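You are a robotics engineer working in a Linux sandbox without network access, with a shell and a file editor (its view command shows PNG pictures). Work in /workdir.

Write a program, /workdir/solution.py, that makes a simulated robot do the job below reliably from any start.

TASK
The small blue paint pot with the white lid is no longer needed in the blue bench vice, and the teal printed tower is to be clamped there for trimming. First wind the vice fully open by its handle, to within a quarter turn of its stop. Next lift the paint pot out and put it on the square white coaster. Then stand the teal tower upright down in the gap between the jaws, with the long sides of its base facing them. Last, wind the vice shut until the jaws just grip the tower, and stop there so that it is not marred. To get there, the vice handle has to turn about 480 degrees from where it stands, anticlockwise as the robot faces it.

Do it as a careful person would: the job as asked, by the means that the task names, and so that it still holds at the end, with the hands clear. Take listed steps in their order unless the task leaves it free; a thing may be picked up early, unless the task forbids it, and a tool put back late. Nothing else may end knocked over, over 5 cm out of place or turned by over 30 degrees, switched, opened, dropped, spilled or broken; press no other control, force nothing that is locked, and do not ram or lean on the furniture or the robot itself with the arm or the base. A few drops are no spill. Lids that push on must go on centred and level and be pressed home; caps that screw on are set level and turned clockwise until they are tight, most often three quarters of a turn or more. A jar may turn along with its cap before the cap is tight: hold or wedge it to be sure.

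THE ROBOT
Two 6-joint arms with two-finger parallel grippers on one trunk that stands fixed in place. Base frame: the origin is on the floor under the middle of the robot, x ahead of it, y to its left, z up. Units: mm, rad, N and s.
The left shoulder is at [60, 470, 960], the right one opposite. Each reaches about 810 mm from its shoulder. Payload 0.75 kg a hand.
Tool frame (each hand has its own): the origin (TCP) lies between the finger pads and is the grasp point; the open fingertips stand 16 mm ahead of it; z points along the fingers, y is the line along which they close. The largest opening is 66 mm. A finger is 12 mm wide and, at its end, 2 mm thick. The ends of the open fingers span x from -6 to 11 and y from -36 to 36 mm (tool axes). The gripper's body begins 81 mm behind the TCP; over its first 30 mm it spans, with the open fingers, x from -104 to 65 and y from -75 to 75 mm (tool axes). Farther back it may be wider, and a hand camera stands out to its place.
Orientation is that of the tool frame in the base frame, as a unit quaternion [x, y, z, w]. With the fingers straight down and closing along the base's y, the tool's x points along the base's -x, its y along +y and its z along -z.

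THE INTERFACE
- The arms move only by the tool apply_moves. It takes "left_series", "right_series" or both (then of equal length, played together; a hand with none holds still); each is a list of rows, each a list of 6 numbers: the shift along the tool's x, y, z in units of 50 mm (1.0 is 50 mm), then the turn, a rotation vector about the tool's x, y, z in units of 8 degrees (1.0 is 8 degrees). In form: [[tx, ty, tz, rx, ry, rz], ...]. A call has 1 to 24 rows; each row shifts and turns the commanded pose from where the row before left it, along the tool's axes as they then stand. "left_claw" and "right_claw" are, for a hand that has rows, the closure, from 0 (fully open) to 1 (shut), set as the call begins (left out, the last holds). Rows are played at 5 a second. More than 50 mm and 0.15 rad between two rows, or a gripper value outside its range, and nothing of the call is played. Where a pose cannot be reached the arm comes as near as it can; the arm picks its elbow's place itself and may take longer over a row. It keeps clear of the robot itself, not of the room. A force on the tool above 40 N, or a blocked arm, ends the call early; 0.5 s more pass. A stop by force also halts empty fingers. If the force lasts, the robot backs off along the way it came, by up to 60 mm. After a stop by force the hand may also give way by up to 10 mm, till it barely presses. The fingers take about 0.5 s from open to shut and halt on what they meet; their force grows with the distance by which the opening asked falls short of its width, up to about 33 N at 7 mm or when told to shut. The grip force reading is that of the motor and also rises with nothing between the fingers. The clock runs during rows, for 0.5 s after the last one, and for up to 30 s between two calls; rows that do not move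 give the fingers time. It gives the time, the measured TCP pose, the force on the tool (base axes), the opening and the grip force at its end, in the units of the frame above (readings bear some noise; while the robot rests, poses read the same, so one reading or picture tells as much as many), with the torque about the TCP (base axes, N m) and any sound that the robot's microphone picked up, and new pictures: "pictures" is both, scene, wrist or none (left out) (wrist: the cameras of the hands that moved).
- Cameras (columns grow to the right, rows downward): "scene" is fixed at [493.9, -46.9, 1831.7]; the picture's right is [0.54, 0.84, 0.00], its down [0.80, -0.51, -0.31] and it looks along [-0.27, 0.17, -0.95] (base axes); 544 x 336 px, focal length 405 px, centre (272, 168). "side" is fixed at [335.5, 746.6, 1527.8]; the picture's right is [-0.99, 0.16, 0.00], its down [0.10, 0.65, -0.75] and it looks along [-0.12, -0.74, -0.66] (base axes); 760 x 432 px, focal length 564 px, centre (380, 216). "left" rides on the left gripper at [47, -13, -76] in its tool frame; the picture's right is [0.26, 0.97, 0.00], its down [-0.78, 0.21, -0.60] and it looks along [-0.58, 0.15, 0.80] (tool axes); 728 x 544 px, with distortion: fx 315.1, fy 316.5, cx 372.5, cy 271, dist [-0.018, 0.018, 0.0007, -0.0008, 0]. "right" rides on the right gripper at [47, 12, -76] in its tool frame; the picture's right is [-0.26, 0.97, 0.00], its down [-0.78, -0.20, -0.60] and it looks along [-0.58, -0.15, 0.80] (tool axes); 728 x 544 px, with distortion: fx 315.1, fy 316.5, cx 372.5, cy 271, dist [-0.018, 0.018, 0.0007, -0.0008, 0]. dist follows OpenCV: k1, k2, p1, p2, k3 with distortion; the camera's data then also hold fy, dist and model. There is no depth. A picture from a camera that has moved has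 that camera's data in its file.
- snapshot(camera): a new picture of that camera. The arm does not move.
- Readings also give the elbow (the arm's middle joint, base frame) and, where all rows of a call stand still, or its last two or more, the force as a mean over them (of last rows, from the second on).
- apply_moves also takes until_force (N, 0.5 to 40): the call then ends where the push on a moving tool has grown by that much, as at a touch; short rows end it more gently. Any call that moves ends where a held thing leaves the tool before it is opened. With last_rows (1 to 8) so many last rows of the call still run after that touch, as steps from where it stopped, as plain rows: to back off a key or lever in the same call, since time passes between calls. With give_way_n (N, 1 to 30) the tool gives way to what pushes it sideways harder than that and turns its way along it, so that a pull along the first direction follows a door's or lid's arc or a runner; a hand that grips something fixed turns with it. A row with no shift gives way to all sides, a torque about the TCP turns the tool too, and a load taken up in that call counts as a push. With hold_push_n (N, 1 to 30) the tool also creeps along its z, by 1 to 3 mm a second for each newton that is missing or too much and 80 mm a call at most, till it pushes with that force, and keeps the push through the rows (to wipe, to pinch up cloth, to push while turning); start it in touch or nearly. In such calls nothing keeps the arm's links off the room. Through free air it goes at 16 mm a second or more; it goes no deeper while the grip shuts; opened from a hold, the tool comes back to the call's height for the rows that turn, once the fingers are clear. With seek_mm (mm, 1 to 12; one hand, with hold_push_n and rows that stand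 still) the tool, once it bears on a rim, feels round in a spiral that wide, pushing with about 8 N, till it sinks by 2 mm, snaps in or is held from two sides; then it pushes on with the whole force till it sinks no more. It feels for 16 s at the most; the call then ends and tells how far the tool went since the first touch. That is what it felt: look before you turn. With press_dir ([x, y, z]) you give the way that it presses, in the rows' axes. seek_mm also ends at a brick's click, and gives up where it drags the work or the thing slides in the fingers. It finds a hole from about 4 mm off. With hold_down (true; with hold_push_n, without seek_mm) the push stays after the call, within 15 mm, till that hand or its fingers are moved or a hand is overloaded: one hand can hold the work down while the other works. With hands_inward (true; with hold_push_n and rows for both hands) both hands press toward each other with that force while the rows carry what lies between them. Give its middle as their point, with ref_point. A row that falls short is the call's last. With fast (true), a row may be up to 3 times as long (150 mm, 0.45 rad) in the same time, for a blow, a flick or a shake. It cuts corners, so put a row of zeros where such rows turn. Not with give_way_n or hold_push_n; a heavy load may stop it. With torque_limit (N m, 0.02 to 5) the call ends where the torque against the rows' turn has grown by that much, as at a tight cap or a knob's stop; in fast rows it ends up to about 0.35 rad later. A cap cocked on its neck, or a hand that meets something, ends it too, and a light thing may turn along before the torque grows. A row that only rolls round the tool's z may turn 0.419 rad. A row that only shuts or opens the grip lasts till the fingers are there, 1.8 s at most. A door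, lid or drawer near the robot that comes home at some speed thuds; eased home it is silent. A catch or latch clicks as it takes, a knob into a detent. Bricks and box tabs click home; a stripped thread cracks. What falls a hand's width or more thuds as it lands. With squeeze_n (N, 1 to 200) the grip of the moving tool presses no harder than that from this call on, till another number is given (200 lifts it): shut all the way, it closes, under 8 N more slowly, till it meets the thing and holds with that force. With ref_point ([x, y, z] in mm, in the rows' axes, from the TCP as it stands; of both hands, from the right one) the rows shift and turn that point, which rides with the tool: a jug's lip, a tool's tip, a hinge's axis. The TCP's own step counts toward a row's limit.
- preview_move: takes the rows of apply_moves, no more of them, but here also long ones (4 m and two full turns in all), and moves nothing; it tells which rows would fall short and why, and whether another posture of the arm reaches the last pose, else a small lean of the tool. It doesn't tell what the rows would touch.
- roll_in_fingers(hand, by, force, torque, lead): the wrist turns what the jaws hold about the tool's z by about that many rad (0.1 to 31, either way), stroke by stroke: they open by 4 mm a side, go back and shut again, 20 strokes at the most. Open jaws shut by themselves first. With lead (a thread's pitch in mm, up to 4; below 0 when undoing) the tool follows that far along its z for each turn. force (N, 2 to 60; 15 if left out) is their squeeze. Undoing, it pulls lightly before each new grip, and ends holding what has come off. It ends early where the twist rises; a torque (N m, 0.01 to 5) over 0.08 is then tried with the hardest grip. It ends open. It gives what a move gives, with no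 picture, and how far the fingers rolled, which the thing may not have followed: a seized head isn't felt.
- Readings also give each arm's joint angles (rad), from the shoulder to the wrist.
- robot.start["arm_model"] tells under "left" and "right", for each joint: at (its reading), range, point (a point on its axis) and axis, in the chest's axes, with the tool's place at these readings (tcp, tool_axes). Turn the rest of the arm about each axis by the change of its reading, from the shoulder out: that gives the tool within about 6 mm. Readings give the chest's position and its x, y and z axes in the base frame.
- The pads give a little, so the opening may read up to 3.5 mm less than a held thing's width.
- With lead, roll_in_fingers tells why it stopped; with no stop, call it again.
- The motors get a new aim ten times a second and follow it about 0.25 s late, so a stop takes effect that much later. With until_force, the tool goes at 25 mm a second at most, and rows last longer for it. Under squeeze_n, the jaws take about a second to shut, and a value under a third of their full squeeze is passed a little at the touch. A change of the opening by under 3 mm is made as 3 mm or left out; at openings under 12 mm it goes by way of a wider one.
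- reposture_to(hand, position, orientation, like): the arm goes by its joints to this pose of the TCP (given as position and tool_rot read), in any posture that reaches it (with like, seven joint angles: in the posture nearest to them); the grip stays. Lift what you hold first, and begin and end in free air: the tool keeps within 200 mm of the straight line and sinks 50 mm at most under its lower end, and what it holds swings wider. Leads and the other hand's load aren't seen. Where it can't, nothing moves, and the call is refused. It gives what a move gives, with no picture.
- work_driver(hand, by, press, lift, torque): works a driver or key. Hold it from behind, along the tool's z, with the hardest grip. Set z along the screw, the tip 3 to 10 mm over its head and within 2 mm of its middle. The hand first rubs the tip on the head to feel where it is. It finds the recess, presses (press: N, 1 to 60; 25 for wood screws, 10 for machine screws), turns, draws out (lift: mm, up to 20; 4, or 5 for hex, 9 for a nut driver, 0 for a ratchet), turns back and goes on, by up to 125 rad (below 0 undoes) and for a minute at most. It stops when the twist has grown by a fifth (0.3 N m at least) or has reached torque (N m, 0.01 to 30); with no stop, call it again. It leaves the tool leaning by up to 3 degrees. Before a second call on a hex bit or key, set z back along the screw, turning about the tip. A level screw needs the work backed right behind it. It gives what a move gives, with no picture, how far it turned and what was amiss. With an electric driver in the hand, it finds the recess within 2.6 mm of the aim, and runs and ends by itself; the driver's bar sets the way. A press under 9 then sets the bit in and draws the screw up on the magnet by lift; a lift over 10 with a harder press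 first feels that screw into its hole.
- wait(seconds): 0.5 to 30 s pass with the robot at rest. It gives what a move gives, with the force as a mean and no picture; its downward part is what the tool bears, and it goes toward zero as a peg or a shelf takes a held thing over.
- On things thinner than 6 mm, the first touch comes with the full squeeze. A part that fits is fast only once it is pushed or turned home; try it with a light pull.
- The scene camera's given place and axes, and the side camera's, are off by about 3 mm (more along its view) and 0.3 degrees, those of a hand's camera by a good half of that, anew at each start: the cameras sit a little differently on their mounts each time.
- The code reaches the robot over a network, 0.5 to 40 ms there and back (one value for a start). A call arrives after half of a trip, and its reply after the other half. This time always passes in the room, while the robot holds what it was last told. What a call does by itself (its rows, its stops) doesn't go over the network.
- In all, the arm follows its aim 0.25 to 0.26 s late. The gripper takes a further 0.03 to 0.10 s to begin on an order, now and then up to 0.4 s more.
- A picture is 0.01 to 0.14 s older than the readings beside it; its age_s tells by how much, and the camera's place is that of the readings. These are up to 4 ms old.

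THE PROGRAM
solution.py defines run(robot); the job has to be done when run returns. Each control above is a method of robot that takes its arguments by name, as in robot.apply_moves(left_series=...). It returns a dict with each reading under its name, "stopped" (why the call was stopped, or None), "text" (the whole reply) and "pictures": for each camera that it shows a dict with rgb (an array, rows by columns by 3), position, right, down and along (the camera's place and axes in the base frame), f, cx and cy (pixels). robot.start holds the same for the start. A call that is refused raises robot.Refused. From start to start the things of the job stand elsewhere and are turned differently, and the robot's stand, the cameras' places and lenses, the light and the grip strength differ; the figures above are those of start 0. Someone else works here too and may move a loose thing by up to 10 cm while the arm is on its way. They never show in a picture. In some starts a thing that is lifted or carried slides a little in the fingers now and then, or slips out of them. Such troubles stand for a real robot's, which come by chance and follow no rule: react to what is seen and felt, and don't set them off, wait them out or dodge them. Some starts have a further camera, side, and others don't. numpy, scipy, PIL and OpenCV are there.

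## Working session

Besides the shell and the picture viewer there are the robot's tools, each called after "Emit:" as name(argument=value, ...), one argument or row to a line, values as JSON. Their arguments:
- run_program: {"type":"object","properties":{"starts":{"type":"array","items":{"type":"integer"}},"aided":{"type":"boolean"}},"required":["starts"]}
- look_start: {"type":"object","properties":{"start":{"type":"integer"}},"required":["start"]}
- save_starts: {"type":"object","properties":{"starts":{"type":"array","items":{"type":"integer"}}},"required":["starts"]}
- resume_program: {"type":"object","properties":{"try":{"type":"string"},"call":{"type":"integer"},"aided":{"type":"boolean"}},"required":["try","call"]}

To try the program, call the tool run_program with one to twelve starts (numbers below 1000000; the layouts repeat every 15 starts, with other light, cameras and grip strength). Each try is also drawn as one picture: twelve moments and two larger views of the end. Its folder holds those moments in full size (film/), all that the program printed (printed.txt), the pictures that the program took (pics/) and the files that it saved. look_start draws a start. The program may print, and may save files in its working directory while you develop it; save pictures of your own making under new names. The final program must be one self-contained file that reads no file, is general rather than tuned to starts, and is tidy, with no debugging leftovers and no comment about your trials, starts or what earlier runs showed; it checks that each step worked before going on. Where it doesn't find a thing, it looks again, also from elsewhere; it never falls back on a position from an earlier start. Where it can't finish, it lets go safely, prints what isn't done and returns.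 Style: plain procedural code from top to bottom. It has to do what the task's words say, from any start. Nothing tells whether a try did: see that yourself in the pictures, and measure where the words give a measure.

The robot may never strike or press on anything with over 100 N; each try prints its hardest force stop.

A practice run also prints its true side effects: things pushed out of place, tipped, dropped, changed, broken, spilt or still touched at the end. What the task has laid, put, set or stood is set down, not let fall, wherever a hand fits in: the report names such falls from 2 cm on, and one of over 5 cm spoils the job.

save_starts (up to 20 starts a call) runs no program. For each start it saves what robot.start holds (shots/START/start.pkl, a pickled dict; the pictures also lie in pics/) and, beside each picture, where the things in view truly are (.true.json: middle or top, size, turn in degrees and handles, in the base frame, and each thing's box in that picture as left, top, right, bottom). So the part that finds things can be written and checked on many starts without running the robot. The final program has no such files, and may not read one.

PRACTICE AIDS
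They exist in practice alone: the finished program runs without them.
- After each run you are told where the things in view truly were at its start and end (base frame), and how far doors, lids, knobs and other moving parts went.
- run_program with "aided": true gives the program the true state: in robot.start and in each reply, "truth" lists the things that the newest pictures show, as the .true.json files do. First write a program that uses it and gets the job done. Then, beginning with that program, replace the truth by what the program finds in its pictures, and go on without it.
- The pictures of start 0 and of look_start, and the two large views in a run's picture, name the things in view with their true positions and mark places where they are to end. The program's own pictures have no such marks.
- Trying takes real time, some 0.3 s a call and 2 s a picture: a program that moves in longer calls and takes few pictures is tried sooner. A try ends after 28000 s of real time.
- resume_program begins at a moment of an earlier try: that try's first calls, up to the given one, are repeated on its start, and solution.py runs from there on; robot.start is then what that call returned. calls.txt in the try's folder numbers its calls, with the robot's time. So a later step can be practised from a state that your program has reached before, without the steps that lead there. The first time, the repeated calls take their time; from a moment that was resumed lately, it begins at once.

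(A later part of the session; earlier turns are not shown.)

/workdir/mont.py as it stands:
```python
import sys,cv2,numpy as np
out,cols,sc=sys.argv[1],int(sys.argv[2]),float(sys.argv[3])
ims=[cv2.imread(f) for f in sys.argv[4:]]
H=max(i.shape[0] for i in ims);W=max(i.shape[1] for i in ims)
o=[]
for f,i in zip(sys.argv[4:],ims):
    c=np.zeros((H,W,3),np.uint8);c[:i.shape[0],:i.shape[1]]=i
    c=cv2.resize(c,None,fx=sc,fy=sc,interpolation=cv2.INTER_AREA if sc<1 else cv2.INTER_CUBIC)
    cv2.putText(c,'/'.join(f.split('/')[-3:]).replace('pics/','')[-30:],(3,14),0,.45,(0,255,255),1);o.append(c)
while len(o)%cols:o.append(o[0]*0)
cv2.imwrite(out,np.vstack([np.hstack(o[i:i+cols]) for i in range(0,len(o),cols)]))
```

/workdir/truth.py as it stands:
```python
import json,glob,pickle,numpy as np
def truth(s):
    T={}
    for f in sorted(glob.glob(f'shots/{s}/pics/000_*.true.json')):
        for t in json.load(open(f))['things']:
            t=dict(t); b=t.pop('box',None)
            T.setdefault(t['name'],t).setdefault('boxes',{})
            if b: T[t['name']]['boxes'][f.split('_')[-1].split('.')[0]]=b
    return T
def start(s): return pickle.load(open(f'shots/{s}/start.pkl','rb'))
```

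View /workdir/start0/pics/000_side.png

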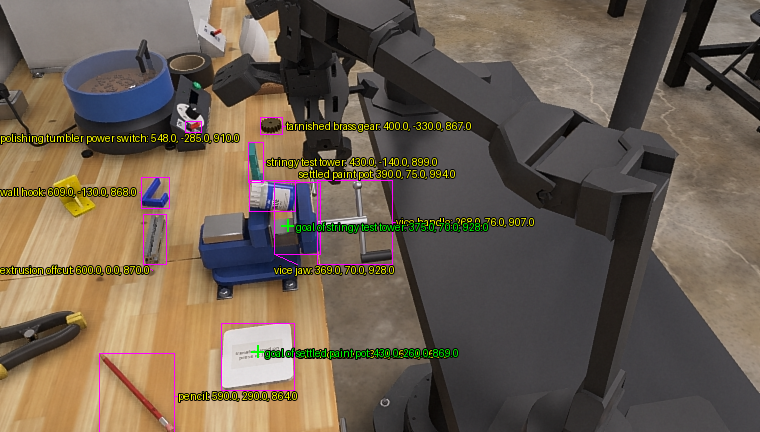

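```bash
cd /workdir; python3 -c "
from truth import *
import json
T=truth(0)
for k,v in T.items():
    v=dict(v);v.pop('boxes');print(json.dumps(v))
d=start(0)
print(json.dumps(d['arm_model']['left']))
print([k for k in d])
"; ls runs/004_start0 runs/004_start0/pics
```

```text
{"name": "vice handle", "centre": [268.0, 76.0, 907.0], "handles": [[233.0, 100.0, 866.0]], "moves": "turns", "axis": [1.0, 0.0, 0.0], "pivot": [288.0, 70.0, 918.0], "now": 480.0, "shut_open": [0.0, 2400.0]}
{"name": "settled paint pot", "centre": [390.0, 75.0, 994.0], "size": [40.0, 39.0, 63.0], "yaw": -179.0, "tilt": 74, "foot_top_z": [966.0, 1022.0]}
{"name": "blank coaster", "centre": [430.0, 260.0, 863.0], "size": [95.0, 95.0, 6.0], "yaw": 180.0, "tilt": 0, "foot_top_z": [860.0, 866.0]}
{"name": "stringy test tower", "centre": [430.0, -140.0, 899.0], "size": [50.0, 22.0, 78.0], "yaw": -90.0, "tilt": 0, "foot_top_z": [860.0, 938.0]}
{"name": "bench vice jaw gap", "top": [375.0, 70.0, 928.0], "size": [90.0, 38.0], "yaw": -90.0}
{"name": "vice jaw", "centre": [369.0, 70.0, 928.0], "moves": "slides", "axis": [1.0, 0.0, 0.0], "now": 8.0, "shut_open": [0.0, 40.0]}
{"name": "pencil", "centre": [590.0, 290.0, 864.0], "size": [172.0, 8.0, 8.0], "yaw": -50.0, "tilt": 0, "foot_top_z": [860.0, 868.0]}
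{"name": "extrusion offcut", "centre": [600.0, 0.0, 870.0], "size": [20.0, 100.0, 20.0], "yaw": 180.0, "tilt": 0, "foot_top_z": [860.0, 880.0]}
{"name": "tarnished brass gear", "centre": [400.0, -330.0, 867.0], "size": [44.0, 44.0, 14.0], "yaw": 180.0, "tilt": 0, "foot_top_z": [860.0, 874.0]}
{"name": "rough wood offcut", "centre": [430.0, 500.0, 877.0], "size": [45.0, 100.0, 35.0], "yaw": 180.0, "tilt": 0, "foot_top_z": [860.0, 895.0]}
{"name": "polishing tumbler power switch", "centre": [548.0, -285.0, 910.0], "handles": [[543.0, -285.0, 912.0]], "moves": "turns", "axis": [0.0, 1.0, 0.0], "pivot": [562.0, -285.0, 903.0], "now": -0.0, "shut_open": [0.0, 44.0]}
{"name": "wall hook", "centre": [609.0, -130.0, 868.0], "size": [70.0, 41.0, 16.0], "yaw": -106.0, "tilt": 0, "foot_top_z": [860.0, 876.0]}
{"at": [0.87162, 0.13073, 0.0, 1.20306, 0.00175, 1.82055, 0.8697], "range": [[-3.05433, 3.05433], [-1.81514, 1.22173], [0.0, 0.0], [0.03491, 3.10669], [-3.05433, 3.05433], [-1.8326, 2.19911], [-3.05433, 3.05433]], "point": [[60.0, 470.0, -48.0], [60.0, 470.0, 0.0], [60.0, 470.0, 0.0], [123.2, 394.9, 289.7], [248.3, 246.1, 336.7], [310.8, 171.7, 360.1], [309.8, 172.6, 255.4]], "axis": [[0.0, 0.0, -1.0], [0.7654, 0.6435, 0.0], [0.0, 0.0, 0.0], [0.7654, 0.6435, 0.0], [-0.6255, 0.744, -0.2349], [0.7657, 0.6432, -0.0018], [0.0095, -0.0086, 0.9999]], "slides": [false, false, false, false, false, false, false], "tcp": [309.0, 173.4, 160.4], "tool_axes": [[-1.0, 0.0017, 0.0087], [0.0018, 1.0, 0.0086], [-0.0087, 0.0086, -0.9999]]}
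['stopped', 'text', 'clock', 'left_position', 'left_tool_rot', 'left_force', 'left_ft_torque', 'left_gripper_width', 'left_finger_force', 'left_joint angles', 'left_elbow', 'right_position', 'right_tool_rot', 'right_force', 'right_ft_torque', 'right_gripper_width', 'right_finger_force', 'right_joint angles', 'right_elbow', 'chest position', 'chest axes', 'pictures', 'arm_model']
runs/004_start0:
calls.txt
film
film.png
log.pkl
pics
printed.txt
solution.py

runs/004_start0/pics:
000_left.json
000_left.png
000_right.json
000_right.png
000_scene.json
000_scene.png
000_side.json
000_side.png
006_left.json
006_left.png
007_left.json
007_left.png
010_left.json
010_left.png
011_right.json
011_right.png
015_right.json
015_right.png
017_left.json
017_left.png
018_right.json
018_right.png
022_right.json
022_right.png
024_left.json
024_left.png
025_right.json
025_right.png
029_right.json
029_right.png
031_left.json
031_left.png
032_right.json
032_right.png
035_left.json
035_left.png
036_right.json
036_right.png
037_left.json
037_left.png
038_right.json
038_right.png
039_side.json
039_side.png
```

```bash
cd /workdir; python3 mont.py v/m.png 3 0.7 runs/004_start0/pics/0{17_left,22_right,29_right,35_left,37_left,38_right}.png; cat dev/e2.py; cat runs/004_start0/printed.txt | cut -c1-220 | head -60
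```

```text
def run(robot):
    init(robot)
    H=TR(robot.start,'handle');P=np.array(H['pivot']);K=np.array(H['handles'][0])
    h='left';o='right'
    go(o,[(P+[20,-260,200],ori(10,30))],'away')
    go(o,[(P+[70,-170,130],ori(10,90))],'watch')
    R=ori(55)
    off=np.array([0,-14,4])
    P=P+off;K=K+off
    go(h,[(K+[-50,0,150],ori(30))],'pre0')
    go(h,[(K+[0,0,-5]-R[:,2]*50,R)],'pre',still=1,claw=0.3)
    go(h,[(K+[0,0,-5],R)],'in',pictures='wrist',step=10,still=1)
    go(h,[],'grip',still=5,claw=1,squeeze_n=15,pictures='wrist')
    a0=np.degrees(np.arctan2(K[2]-P[2],K[1]-P[1]))
    def at(a): return np.array([K[0]+(a-a0)/60,P[1]+60*np.cos(np.radians(a)),P[2]+60*np.sin(np.radians(a))])
    a=a0
    for i in range(17):
        way=[(at(a-10*j),R) for j in(1,2,3)];a-=30
        r=go(h,way,'a%.0f'%(a-a0+480),pictures='wrist' if i%4==1 or i>14 else None)
        p=meas(h)[0]-P
        t=TR(r,'handle');pot=TR(r,'pot')
        if i%2==1 or i>14: 
            r2=snap('right');t=TR(r2,'handle');pot=TR(r2,'pot')
            print('     meas ang %.1f r %.1f'%((np.degrees(np.arctan2(p[2],p[1]))-a0+120)%360,np.hypot(p[1],p[2])),t and t['now'],pot and (pot['centre'],pot['tilt'],pot['yaw']))
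        if r['stopped']:break
    snap('side')
    dump()
away right t=1.7 p [ 306.5 -188.9 1111.3] err [-1.5  1.1 -6.7] rot [-0.7  1.  -0.3] F [ 9.9 11.9  8.2] w 66.0 0.1 
watch right t=3.8 p [ 355.4 -102.8 1052.4] err [-2.6 -2.8  4.4] rot [ 0.7 -0.1 -0.2] F [-12.6 -11.8  -8.4] w 66.0 0.1 
pre0 left t=5.4 p [ 183.2   88.  1027.3] err [0.2 2.  7.3] rot [-0.8 -0.1  0.5] F [-0.4 -3.7  6.9] w 66.0 0.1 
pre left t=6.9 p [192.9  84.8 900.2] err [ 0.9 -1.2  6.5] rot [-0.9 -0.2  0.5] F [ 0.3 -5.6  5.6] w 46.0 0.0 
in left t=8.6 p [232.7  83.5 871.7] err [-0.3 -2.5  6.7] rot [-0.8 -0.3  0.3] F [-1.1 -4.4  4.9] w 46.0 0.1 
grip left t=11.8 p [233.3  85.3 868.9] err [ 0.3 -0.7  3.9] rot [-0.4 -0.3  0. ] F [-0.2 -1.6  3.8] w 15.1 13.3 
a450 left t=13.4 p [232.9  62.1 858.8] err [ 0.4  6.1 -3.2] rot [ 0.  -0.   0.9] F [-0.8 21.4  0.9] w 14.3 15.1 
a420 left t=14.6 p [232.4  31.  864.8] err [ 0.4  5.  -5.2] rot [0.4 0.1 0.3] F [-0.1 18.7 -0.9] w 14.3 15.5 
     meas ang 66.4 r 62.4 425.0 ([390.0, 75.0, 994.0], 71, -178.0)
a390 left t=15.8 p [231.9   6.9 887.3] err [ 0.4  2.9 -4.7] rot [ 0.2 -0.   0.2] F [ 1.  18.7 -4.1] w 14.8 16.9 
a360 left t=16.9 p [231.8   0.9 901.9] err [  0.8   4.9 -20.1] rot [ 1.9 -0.2  0.3] F [  2.2   5.1 -12.4] w 14.6 16.5 
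     meas ang 20.1 r 58.7 377.9 ([390.0, 75.0, 994.0], 71, -178.0)
a330 left t=18.6 p [231.3   0.5 937.2] err [  0.8  -3.5 -14.8] rot [ 1.2 -0.7 -0.6] F [  3.9 -18.5  -7.5] w 14.8 14.6 
a300 left t=19.7 p [230.9  22.  968.1] err [ 0.9 -4.  -5.9] rot [ 0.2 -0.8 -0.4] F [  3.1 -23.6  -0.9] w 14.3 12.7 
     meas ang 306.4 r 57.3 307.5 ([390.0, 75.0, 994.0], 71, -178.0)
a270 left t=21.4 p [231.1  53.8 976.2] err [ 1.6 -2.2 -5.8] rot [ 1.1 -0.7  0.2] F [  1.5 -20.9  -2.5] w 13.5 14.4 
a240 left t=22.5 p [230.6  84.4 968.2] err [ 1.6 -1.6 -5.8] rot [ 1.3 -0.3  0.5] F [  2.6 -22.1  -4.1] w 13.0 13.3 
     meas ang 238.4 r 54.2 244.0 ([390.0, 75.0, 994.0], 71, -178.0)
a210 left t=24.2 p [229.6 105.  947.4] err [ 1.1 -3.  -4.6] rot [ 0.6 -0.7 -0.2] F [  2.6 -23.7  -4.9] w 12.5 15.4 
a180 left t=25.4 p [228.9 112.5 930.4] err [ 0.9 -3.5  8.4] rot [-1.2 -0.7 -0.1] F [ 0.8 -7.8  6.6] w 12.2 15.1 
     meas ang 188.5 r 57.1 200.8 ([390.0, 75.0, 994.0], 71, -178.0)
a150 left t=27.0 p [228.7 115.2 892.5] err [1.2 7.2 0.5] rot [ 0.2 -0.2  1.6] F [-0.9 18.1  3.1] w 11.2 16.4 
a120 left t=28.2 p [228.  102.1 860.3] err [ 1.  16.1 -9.7] rot [1.3 0.3 2.6] F [-3.2 30.2 -2.3] w 10.7 13.8 
     meas ang 126.8 r 77.0 138.4 ([390.0, 75.0, 994.0], 71, -178.0)
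a90 left t=29.9 p [226.7  68.6 847.6] err [  0.2  12.6 -14.4] rot [2.  1.1 1.7] F [ 1.3 23.6 -9.4] w 12.0 16.9 
a60 left t=31.5 p [225.6  30.7 859.9] err [ -0.4   4.7 -10.1] rot [0.9 0.7 0.2] F [ 3.1 14.6 -6.7] w 13.5 17.4 
     meas ang 67.9 r 67.1 64.2 ([390.0, 75.0, 994.0], 71, -178.0)
a30 left t=33.2 p [225.2   6.4 887.3] err [-0.3  2.4 -4.7] rot [ 0.3 -0.   0.3] F [ 0.2 17.6 -2.5] w 14.3 16.8 
a0 left t=34.3 p [225.2   0.6 902. ] err [  0.2   4.6 -20. ] rot [ 2.  -0.   0.5] F [ -0.2   8.1 -11. ] w 14.3 17.5 
     meas ang 19.9 r 58.9 16.9 ([390.0, 75.0, 994.0], 71, -178.0)
a-30 left t=36.1 p [225.1  -1.4 921.2] err [  0.6  -5.4 -30.8] rot [ 2.9 -0.  -1.3] F [-0.1  4.3 -1.2] w 14.6 16.3 stopped in row 3 (left hand): the force on the tool passed its limit at 40 N (the readings are from after
     meas ang 0.8 r 57.4 -0.0 ([390.0, 75.0, 994.0], 71, -178.0)
```

View /workdir/v/m.png

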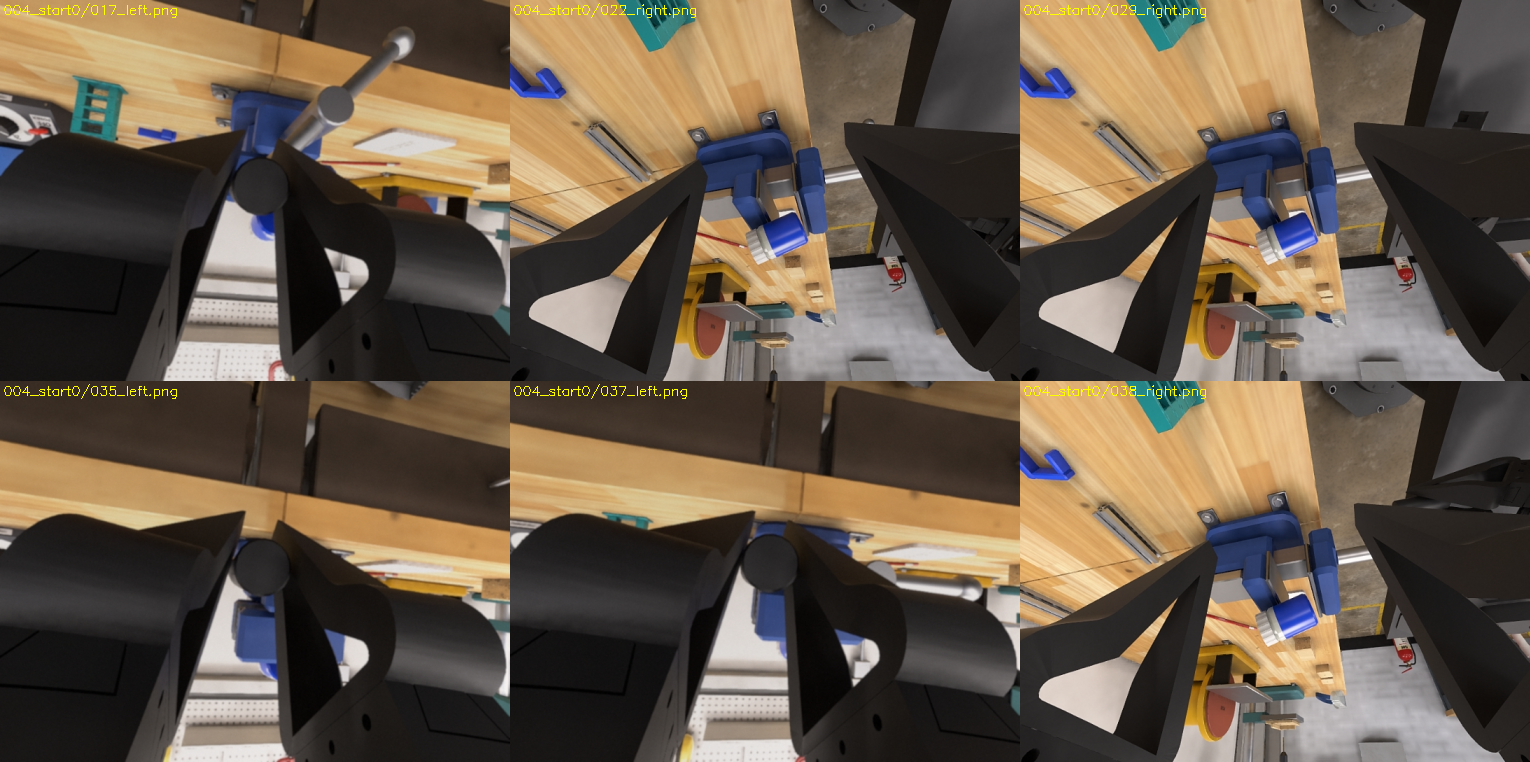

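```bash
cd /workdir; python3 -c "
from truth import *
for s in range(15):
    T=truth(s);V=np.array(T['vice jaw']['centre'])+[25,0,-68]
    p=T['settled paint pot'];d=start(s)
    print(s,V,np.array(p['centre'])-V,p['tilt'],p['yaw'],np.array(p['foot_top_z'])-860, d['chest position'],np.round(np.array(d['chest axes'])[0],4), d['arm_model']['left']['point'][1], d['arm_model']['right']['point'][1], d['left_position'], d['right_position'])
print(start(0)['arm_model']['right'])
"; cat dev/kinfit.py dev/fric.py
```

```text
0 [394.  70. 860.] [ -4.   5. 134.] 74 -179.0 [106. 162.] [0.0, 0.2, 959.8] [ 1.e+00 -4.e-04  0.e+00] [60.0, 470.0, 0.0] [60.0, -470.0, 0.0] [309.2, 173.1, 1120.5] [287.0, -41.2, 1122.1]
1 [394.  70. 860.] [ -4.   5. 134.] 74 -179.0 [106. 162.] [0.0, 0.0, 959.8] [ 1.e+00 -4.e-04  0.e+00] [60.0, 470.0, 0.0] [60.0, -470.0, 0.0] [285.0, 210.5, 1121.1] [287.3, -41.0, 1118.6]
2 [494. -80. 860.] [ -4.   5. 134.] 74 -179.0 [106. 162.] [0.0, 0.1, 960.0] [ 1.e+00 -4.e-04  0.e+00] [60.0, 470.0, 0.0] [60.0, -470.0, 0.0] [284.5, 59.1, 1119.5] [283.6, -212.6, 1121.3]
3 [444. -80. 860.] [ -4.   5. 134.] 74 -179.0 [106. 162.] [-0.0, -0.1, 960.0] [1. 0. 0.] [60.0, 470.0, 0.0] [60.0, -470.0, 0.0] [286.3, 49.8, 1119.6] [275.4, -223.1, 1154.6]
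4 [494.  20. 860.] [ -4.   5. 134.] 74 -179.0 [106. 162.] [-0.0, -0.1, 960.2] [1. 0. 0.] [60.0, 470.0, 0.0] [60.0, -470.0, 0.0] [271.6, 102.1, 1120.0] [271.6, -101.2, 1120.5]
5 [344.  20. 860.] [ -4.   5. 134.] 74 -179.0 [106. 162.] [0.0, 0.1, 960.0] [ 1.e+00 -4.e-04  0.e+00] [60.0, 470.0, 0.0] [60.0, -470.0, 0.0] [258.1, 133.0, 1120.2] [280.9, -75.2, 1120.0]
6 [444.  70. 860.] [ -4.   5. 134.] 74 -179.0 [106. 162.] [0.1, -0.0, 960.1] [1. 0. 0.] [60.0, 470.0, 0.0] [60.0, -470.0, 0.0] [290.3, 202.6, 1121.2] [280.4, -75.2, 1119.9]
7 [344.  20. 860.] [ -4.   5. 134.] 74 -179.0 [106. 162.] [0.1, 0.1, 960.0] [ 1.e+00 -4.e-04  0.e+00] [60.0, 470.0, 0.0] [60.0, -470.0, 0.0] [304.7, 181.4, 1121.0] [274.2, -95.8, 1119.9]
8 [344.  20. 860.] [ -4.   5. 134.] 74 -179.0 [106. 162.] [-0.0, 0.1, 960.1] [1. 0. 0.] [60.0, 470.0, 0.0] [60.0, -470.0, 0.0] [304.0, 182.2, 1120.7] [275.4, -91.4, 1119.7]
9 [394.  70. 860.] [ -4.   5. 134.] 74 -179.0 [106. 162.] [-0.1, -0.1, 959.9] [ 1.e+00 -4.e-04  0.e+00] [60.0, 470.0, 0.0] [60.0, -470.0, 0.0] [350.9, 292.3, 1121.4] [285.8, -53.8, 1119.3]
10 [394.  20. 860.] [ -4.   5. 134.] 74 -179.0 [106. 162.] [-0.0, -0.0, 960.0] [ 1.e+00 -4.e-04  0.e+00] [60.0, 470.0, 0.0] [60.0, -470.0, 0.0] [262.1, 125.3, 1120.3] [278.2, -83.2, 1142.2]
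11 [344.  70. 860.] [ -4.   5. 134.] 74 -179.0 [106. 162.] [-0.2, -0.1, 959.9] [1. 0. 0.] [60.0, 470.0, 0.0] [60.0, -470.0, 0.0] [298.1, 191.4, 1145.4] [280.8, -73.3, 1119.4]
12 [494.  20. 860.] [ -4.   5. 134.] 74 -179.0 [106. 162.] [0.0, -0.1, 960.0] [1. 0. 0.] [60.0, 470.0, 0.0] [60.0, -470.0, 0.0] [262.3, 124.7, 1153.2] [266.2, -114.9, 1120.3]
13 [494. -30. 860.] [ -4.   5. 134.] 74 -179.0 [106. 162.] [0.1, -0.0, 960.1] [ 1.e+00 -4.e-04  0.e+00] [60.0, 470.0, 0.0] [60.0, -470.0, 0.0] [280.3, 76.4, 1120.2] [263.2, -120.8, 1120.0]
14 [444. -30. 860.] [ -4.   5. 134.] 74 -179.0 [106. 162.] [-0.1, -0.0, 959.9] [1. 0. 0.] [60.0, 470.0, 0.0] [60.0, -470.0, 0.0] [278.8, 81.7, 1119.6] [302.0, -185.1, 1158.8]
{'at': [1.08385, 0.71052, 0.0, 0.24382, 0.0007, 2.18934, 1.0821], 'range': [[-3.05433, 3.05433], [-1.81514, 1.22173], [0.0, 0.0], [0.03491, 3.10669], [-3.05433, 3.05433], [-1.8326, 2.19911], [-3.05433, 3.05433]], 'point': [[60.0, -470.0, -48.1], [60.0, -470.0, 0.0], [60.0, -470.0, 0.0], [172.7, -257.2, 188.5], [249.1, -113.0, 304.2], [287.3, -40.8, 362.0], [287.1, -41.0, 257.2]], 'axis': [[0.0, 0.0, 1.0], [-0.8837, 0.468, 0.0], [0.0, 0.0, 0.0], [-0.8837, 0.468, 0.0], [0.3819, 0.7211, 0.5781], [-0.8839, 0.4676, 0.0006], [-0.0016, -0.0016, -1.0]], 'slides': [False, False, False, False, False, False, False], 'tcp': [287.0, -41.2, 162.2], 'tool_axes': [[-1.0, -0.0013, 0.0008], [-0.0013, 1.0, -0.0016], [-0.0008, -0.0016, -1.0]]}
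import sys;sys.path+=['/workdir','/workdir/dev']
from kin import *
from vis0 import frame
import pickle
from scipy.optimize import least_squares
np.set_printoptions(precision=1,suppress=True,linewidth=200)
P=pickle.load(open('dev/poses.pkl','rb'))
for run,s in(('006_start0',0),('006_start5',5)):
  for h in('left','right'):
    a=Arm(start(s),h);rows=[]
    for v in P:
        if v['run']==run and v['h']==h:
            Tt=v['T']@frame(v['x'][:3],v['x'][3:])@np.linalg.inv(v['T'])@v['tool']
            e=np.r_[Tt[:3,3]-v['tool'][:3,3],Rot.from_matrix(Tt[:3,:3]@v['tool'][:3,:3].T).as_rotvec()]
            q=np.array(v['r'][h+'_joint angles'])[a.idx];J=a.jac(q)
            dq=np.linalg.solve(J,e)
            rows.append((q,J,e,v['tool'][:3,:3],dq))
            if h=='left' and s==0 or h=='right' and s==5: print(np.degrees(q).round(0),'dp',e[:3],'dr',np.degrees(e[3:]),'dq',np.degrees(dq))
    W=np.array([1,1,1,150,150,150.])
    def test(name,F,sig):
        A=np.vstack([F(r)*W[:,None] for r in rows]);b=np.hstack([r[2]*W for r in rows])
        x=np.linalg.solve(A.T@A+np.diag(1/np.array(sig,float)**2),A.T@b);R=(b-A@x).reshape(-1,6)/W
        print(run,h,name,'rms mm',R[:,:3].std(0),'deg',np.degrees(R[:,3:].std(0)),'x',np.degrees(x[:6]),x[6:])
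    test('const',lambda r:np.eye(6),[100]*6)
    test('joint',lambda r:r[1],[1]*6)
    test('joint+tool',lambda r:np.c_[r[1],np.vstack([r[3],np.zeros((3,3))])],[1]*6+[10]*3)
    test('joint+tool+base',lambda r:np.c_[r[1],np.vstack([r[3],np.zeros((3,3))]),np.eye(6)[:,:3]],[1]*6+[10]*6)
import sys;sys.path+=['/workdir','/workdir/dev']
from kin import *
import pickle,re
np.set_printoptions(precision=2,suppress=True,linewidth=200)
def vec(s): return np.array(s.split(),float)
for run,s,hh in(('006_start0',0,'right'),('006_start5',5,'left'),('004_start0',0,'left')):
    L=[(t,r) for t,r in pickle.load(open(f'runs/{run}/log.pkl','rb'))[1:] if 'clock' in r]
    lines=[l for l in open(f'runs/{run}/printed.txt') if ' err ' in l]
    A={h:Arm(start(s),h) for h in('left','right')};last={h:A[h].at for h in A};print(run)
    for (t,r),l in zip(L,lines):
        h='left' if ' left t=' in l else 'right';a=A[h]
        m=re.findall(r'\[([^\]]*)\]',l);q=np.array(r[h+'_joint angles'])[a.idx]
        p=np.array(r[h+'_position']);R=Rot.from_quat(r[h+'_tool_rot']).as_matrix()
        pf,Rf=a.fk(q)
        qc,e=a.ik(pf-vec(m[1]),Rot.from_rotvec(-np.radians(vec(m[2]))).as_matrix()@Rf,q)
        J=a.jac(q);tau=J.T@np.r_[np.array(r[h+'_force'])/1000,r[h+'_ft_torque']]
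        if h==hh and (run[2]=='4' or t[1:].isdigit() and int(t[1:])<9):print('%4s'%t,'moved',np.degrees(qc-last[h]).round(0),'cmd-meas',np.degrees(qc-q).round(1),'tau',tau.round(1),'fk',(pf-p).round(1))
        last[h]=qc
```

```bash
cd /workdir; python3 dev/fric.py | cut -c1-200; cat runs/004_start0/calls.txt | tail -8 | cut -c1-200
```

```text
006_start0
  v0 moved [ 36.  45. -28. -22. -39.   8.] cmd-meas [ 0.4  1.  -1.  -0.2  0.3  0.2] tau [-1.6  1.1  5.5  0.4  4.3  0.1] fk [0.6 0.  0. ]
  v1 moved [  9.  21. -22. -27.  13.  33.] cmd-meas [ 0.1  0.9 -0.6 -0.1  0.   0.4] tau [-4.5  0.7  4.8  0.6  5.5 -0. ] fk [ 0.3  0.1 -0.5]
  v2 moved [ -32.  -12.   -1.   58.    7. -109.] cmd-meas [ 0.   1.7 -1.8 -0.4  0.7  0. ] tau [ 1.1  3.3  6.9 -0.1  5.3  0.1] fk [ 0.5 -0.1 -0. ]
  v3 moved [ 25.   8.  -1. -40.  -4.  97.] cmd-meas [-0.1  1.1 -1.2  0.2  0.6 -0.2] tau [-1.9  0.7  3.   0.2  3.  -0. ] fk [-0.5  0.1 -0.4]
  v4 moved [ -4.  -3. -10.  22.  18. -20.] cmd-meas [-0.1 -0.9 -1.1  0.3  0.6  0. ] tau [0.6 3.8 2.7 0.4 0.7 0.1] fk [-0.2 -0.  -0.4]
  v5 moved [-0. -2.  3. -8. -9. -2.] cmd-meas [-0.3 -1.1 -0.8 -0.2  0.2 -0.2] tau [ 2.4 -2.1 -6.4  0.3 -6.4 -0. ] fk [ 0.1  0.  -0.2]
  v6 moved [-12. -21.  51.  16. -49. -44.] cmd-meas [-0.3 -1.5  0.4  0.3 -0.2 -0.6] tau [ 0.3 -0.1 -5.5 -0.  -3.4 -0. ] fk [0.4 0.8 0.2]
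  v7 moved [  7.  20. -40. -10.  42.  37.] cmd-meas [-0.1  0.7 -0.1  0.  -0.3  0.4] tau [-1.5  2.8  6.5 -0.1  5.1 -0. ] fk [-0.3  0.4  0.1]
  v8 moved [ 14.  -6.  19. -36.  -9.  44.] cmd-meas [-0.  -0.8  0.7 -0.1 -0.2  0.3] tau [ 1.5 -0.1 -2.7 -0.4 -2.8  0. ] fk [ 0.3  0.  -0.5]
006_start5
  v0 moved [  -8.   10.   -4.   10.  -15. -110.] cmd-meas [-0.1  0.5 -0.5  0.2  0.1 -0.3] tau [ 0.9  2.2  6.  -0.2  4.   0. ] fk [-0.1  0.1  0. ]
  v1 moved [ 27. -16.  35. -44. -30. 115.] cmd-meas [-0.1  0.2  0.1  0.6  0.1 -0.5] tau [-0.7 -1.  -0.9 -0.3 -0.4  0. ] fk [-0.7 -0.1 -0.2]
  v2 moved [-15.  20. -42.  33.  42. -80.] cmd-meas [-0.3  0.6 -0.7  0.4  0.5 -0.2] tau [0.2 2.6 6.2 0.1 4.  0.1] fk [0.2 0.2 0.4]
  v3 moved [-13. -51.  79.  29. -70. -23.] cmd-meas [-0.4 -0.4  0.2  0.4  0.  -0.2] tau [ 0.2 -0.5 -4.5  0.5 -1.8 -0. ] fk [ 0.1  0.3 -0.1]
  v4 moved [  24.   69. -114.  -44.   86.  122.] cmd-meas [-0.6  0.5 -0.7  1.   0.3 -0. ] tau [-0.7  1.5  2.5 -0.1  2.7 -0. ] fk [ 0.1  0.1 -0.4]
  v5 moved [  3. -22.  43.  -3. -26. -11.] cmd-meas [-0.1 -1.7  0.5  0.5 -0.4 -0.5] tau [ 1.3 -1.  -5.8 -0.3 -4.3  0. ] fk [ 0.5  0.5 -0.7]
  v6 moved [  8. -23.  40. -22. -30.   1.] cmd-meas [-0.2 -0.9  0.1  0.4 -0.3 -0.3] tau [ 1.2  0.2 -4.2 -0.7 -2.4  0.1] fk [0.2 0.  0.8]
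  v7 moved [ -1.  41. -59.   3.  45.  27.] cmd-meas [-0.4 -0.   0.1  0.9 -0.2  0.2] tau [-2.6  2.1  5.5  0.7  4.7 -0. ] fk [-0.8  0.  -0.4]
  v8 moved [ -3. -13.  15.  10. -12. -13.] cmd-meas [-0.6 -1.6 -0.1  0.9  0.1 -0.7] tau [ 1.9 -0.1 -4.4 -0.3 -3.9  0. ] fk [ 0.1  0.1 -0.2]
004_start0
pre0 moved [ 37.  -2.  27. -31. -26.  43.] cmd-meas [ 0.   0.9  0.2  0.  -0.5 -0.3] tau [ 0.4 -2.1 -2.6 -0.5 -0.4 -0. ] fk [0.1 0.4 0.2]
 pre moved [  8.  16.  16. -30.  -9.  37.] cmd-meas [ 0.1  0.7  0.4 -0.1 -0.5 -0.1] tau [ 0.3 -2.2 -2.7 -1.2  0.1  0. ] fk [ 0.2  0.3 -0.1]
  in moved [-6.  4.  1. -6. -6.  3.] cmd-meas [-0.1  0.6  0.5 -0.2 -0.6  0.1] tau [ 0.9 -2.1 -2.3 -0.9  0.1  0. ] fk [ 0.3  0.5 -0.5]
grip moved [-0.  0. -0.  0.  0. -0.] cmd-meas [-0.   0.4  0.   0.2 -0.2 -0.1] tau [ 0.4 -1.7 -1.4 -0.4 -0.   0. ] fk [ 0.4  0.6 -0.3]
a450 moved [ 0.  4. -8.  1.  1. -3.] cmd-meas [ 0.1  0.  -0.9 -0.1 -0.1 -1.2] tau [-3.   1.4  6.5  2.2  2.9  0.1] fk [ 0.1  0.3 -0.1]
a420 moved [ 0.  3. -8.  2.  2. -5.] cmd-meas [ 0.1 -0.1 -1.   0.1  0.2 -0.7] tau [-2.9  1.9  5.8  2.   2.6  0. ] fk [ 0.2  0.  -0.2]
a390 moved [ 0.  1. -7.  2.  3. -6.] cmd-meas [ 0.1 -0.2 -0.7  0.2  0.2 -0.7] tau [-3.3  2.8  5.9  2.   2.4  0.1] fk [-0.   0.5 -0.1]
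a360 moved [-0. -2. -4.  2.  3. -5.] cmd-meas [ 0.1 -2.  -1.   0.4  0.3 -1.1] tau [-1.5  5.7  4.1  1.8 -0.5  0.1] fk [ 0.4  0.3 -0.2]
a330 moved [ 0. -4.  1.  1.  2. -3.] cmd-meas [-0.1 -2.2  0.2  1.   0.5 -0.6] tau [ 1.8  2.8 -3.  -0.8 -4.3  0. ] fk [0.2 0.2 0.4]
a300 moved [-0. -5.  5.  0.  1. -1.] cmd-meas [-0.1 -1.2  0.3  1.   0.3 -0.7] tau [ 3.   0.3 -5.8 -1.7 -4.8  0.1] fk [ 0.4 -0.1 -0.4]
a270 moved [-0. -6.  7. -0. -1.  1.] cmd-meas [ 0.  -1.5  0.6  0.6 -0.5 -0.1] tau [ 2.8  1.5 -4.4 -1.5 -3.7 -0. ] fk [ 0.4  0.1 -0.5]
a240 moved [ 0. -4.  8. -1. -2.  4.] cmd-meas [ 0.1 -1.6  0.8  0.  -0.7  0.3] tau [ 2.5  1.9 -4.7 -1.4 -3.8  0. ] fk [-0.3  0.5 -0.5]
a210 moved [-0. -1.  7. -2. -3.  5.] cmd-meas [-0.1 -1.3  0.4  0.8 -0.1 -0.4] tau [ 2.7  1.7 -5.5 -1.7 -3.9  0. ] fk [ 0.3 -0.1  0. ]
a180 moved [ 0.  2.  4. -2. -3.  6.] cmd-meas [-0.1  0.7  0.5  0.6 -0.4 -0.2] tau [ 0.7 -2.4 -3.7 -1.6 -0.3  0. ] fk [ 0.3  0.  -0. ]
a150 moved [ 0.  5. -1. -2. -2.  5.] cmd-meas [ 0.1  0.3 -0.5 -0.7 -1.  -0.6] tau [-2.9  0.1  5.3  2.   3.1  0.2] fk [-0.4  0.1  0. ]
a120 moved [ 0.  6. -5. -0. -0.  1.] cmd-meas [ 0.3 -0.5 -1.6 -1.3 -0.8 -1.4] tau [-3.9  3.7 10.7  3.9  4.2  0.2] fk [-0.   0.1  0. ]
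 a90 moved [ 0.  5. -7.  1.  1. -2.] cmd-meas [ 0.4 -1.1 -1.  -1.6 -0.1 -0.2] tau [-4.2  6.3  9.7  3.5  2.4 -0. ] fk [0.1 0.1 0. ]
 a60 moved [ 0.  3. -8.  2.  2. -5.] cmd-meas [ 0.1 -0.7 -0.7 -0.5  0.6 -0.3] tau [-3.5  4.2  5.9  2.2  1.5 -0. ] fk [ 0.3  0.1 -0.2]
 a30 moved [ 0.  1. -7.  2.  3. -5.] cmd-meas [-0.  -0.4 -0.4 -0.  -0.  -0.6] tau [-2.6  2.1  5.3  1.8  2.3  0.1] fk [ 0.2  0.1 -0.2]
  a0 moved [ 0. -2. -4.  1.  3. -5.] cmd-meas [ 0.  -2.1 -0.6  0.   0.  -0.9] tau [-0.9  5.2  4.5  2.   0.2  0.1] fk [ 0.2 -0.1  0.5]
a-30 moved [ 0. -4.  1.  1.  2. -3.] cmd-meas [ 0.1 -4.   0.5  0.6  1.4  0.1] tau [-0.8  0.9  1.6  0.5  0.9 -0.1] fk [ 0.4  0.2 -0.2]
26 31.5 s apply_moves
27 31.5 s snapshot
28 33.2 s apply_moves
29 34.3 s apply_moves
30 34.4 s snapshot
31 36.1 s apply_moves
32 36.2 s snapshot
33 36.2 s snapshot
```

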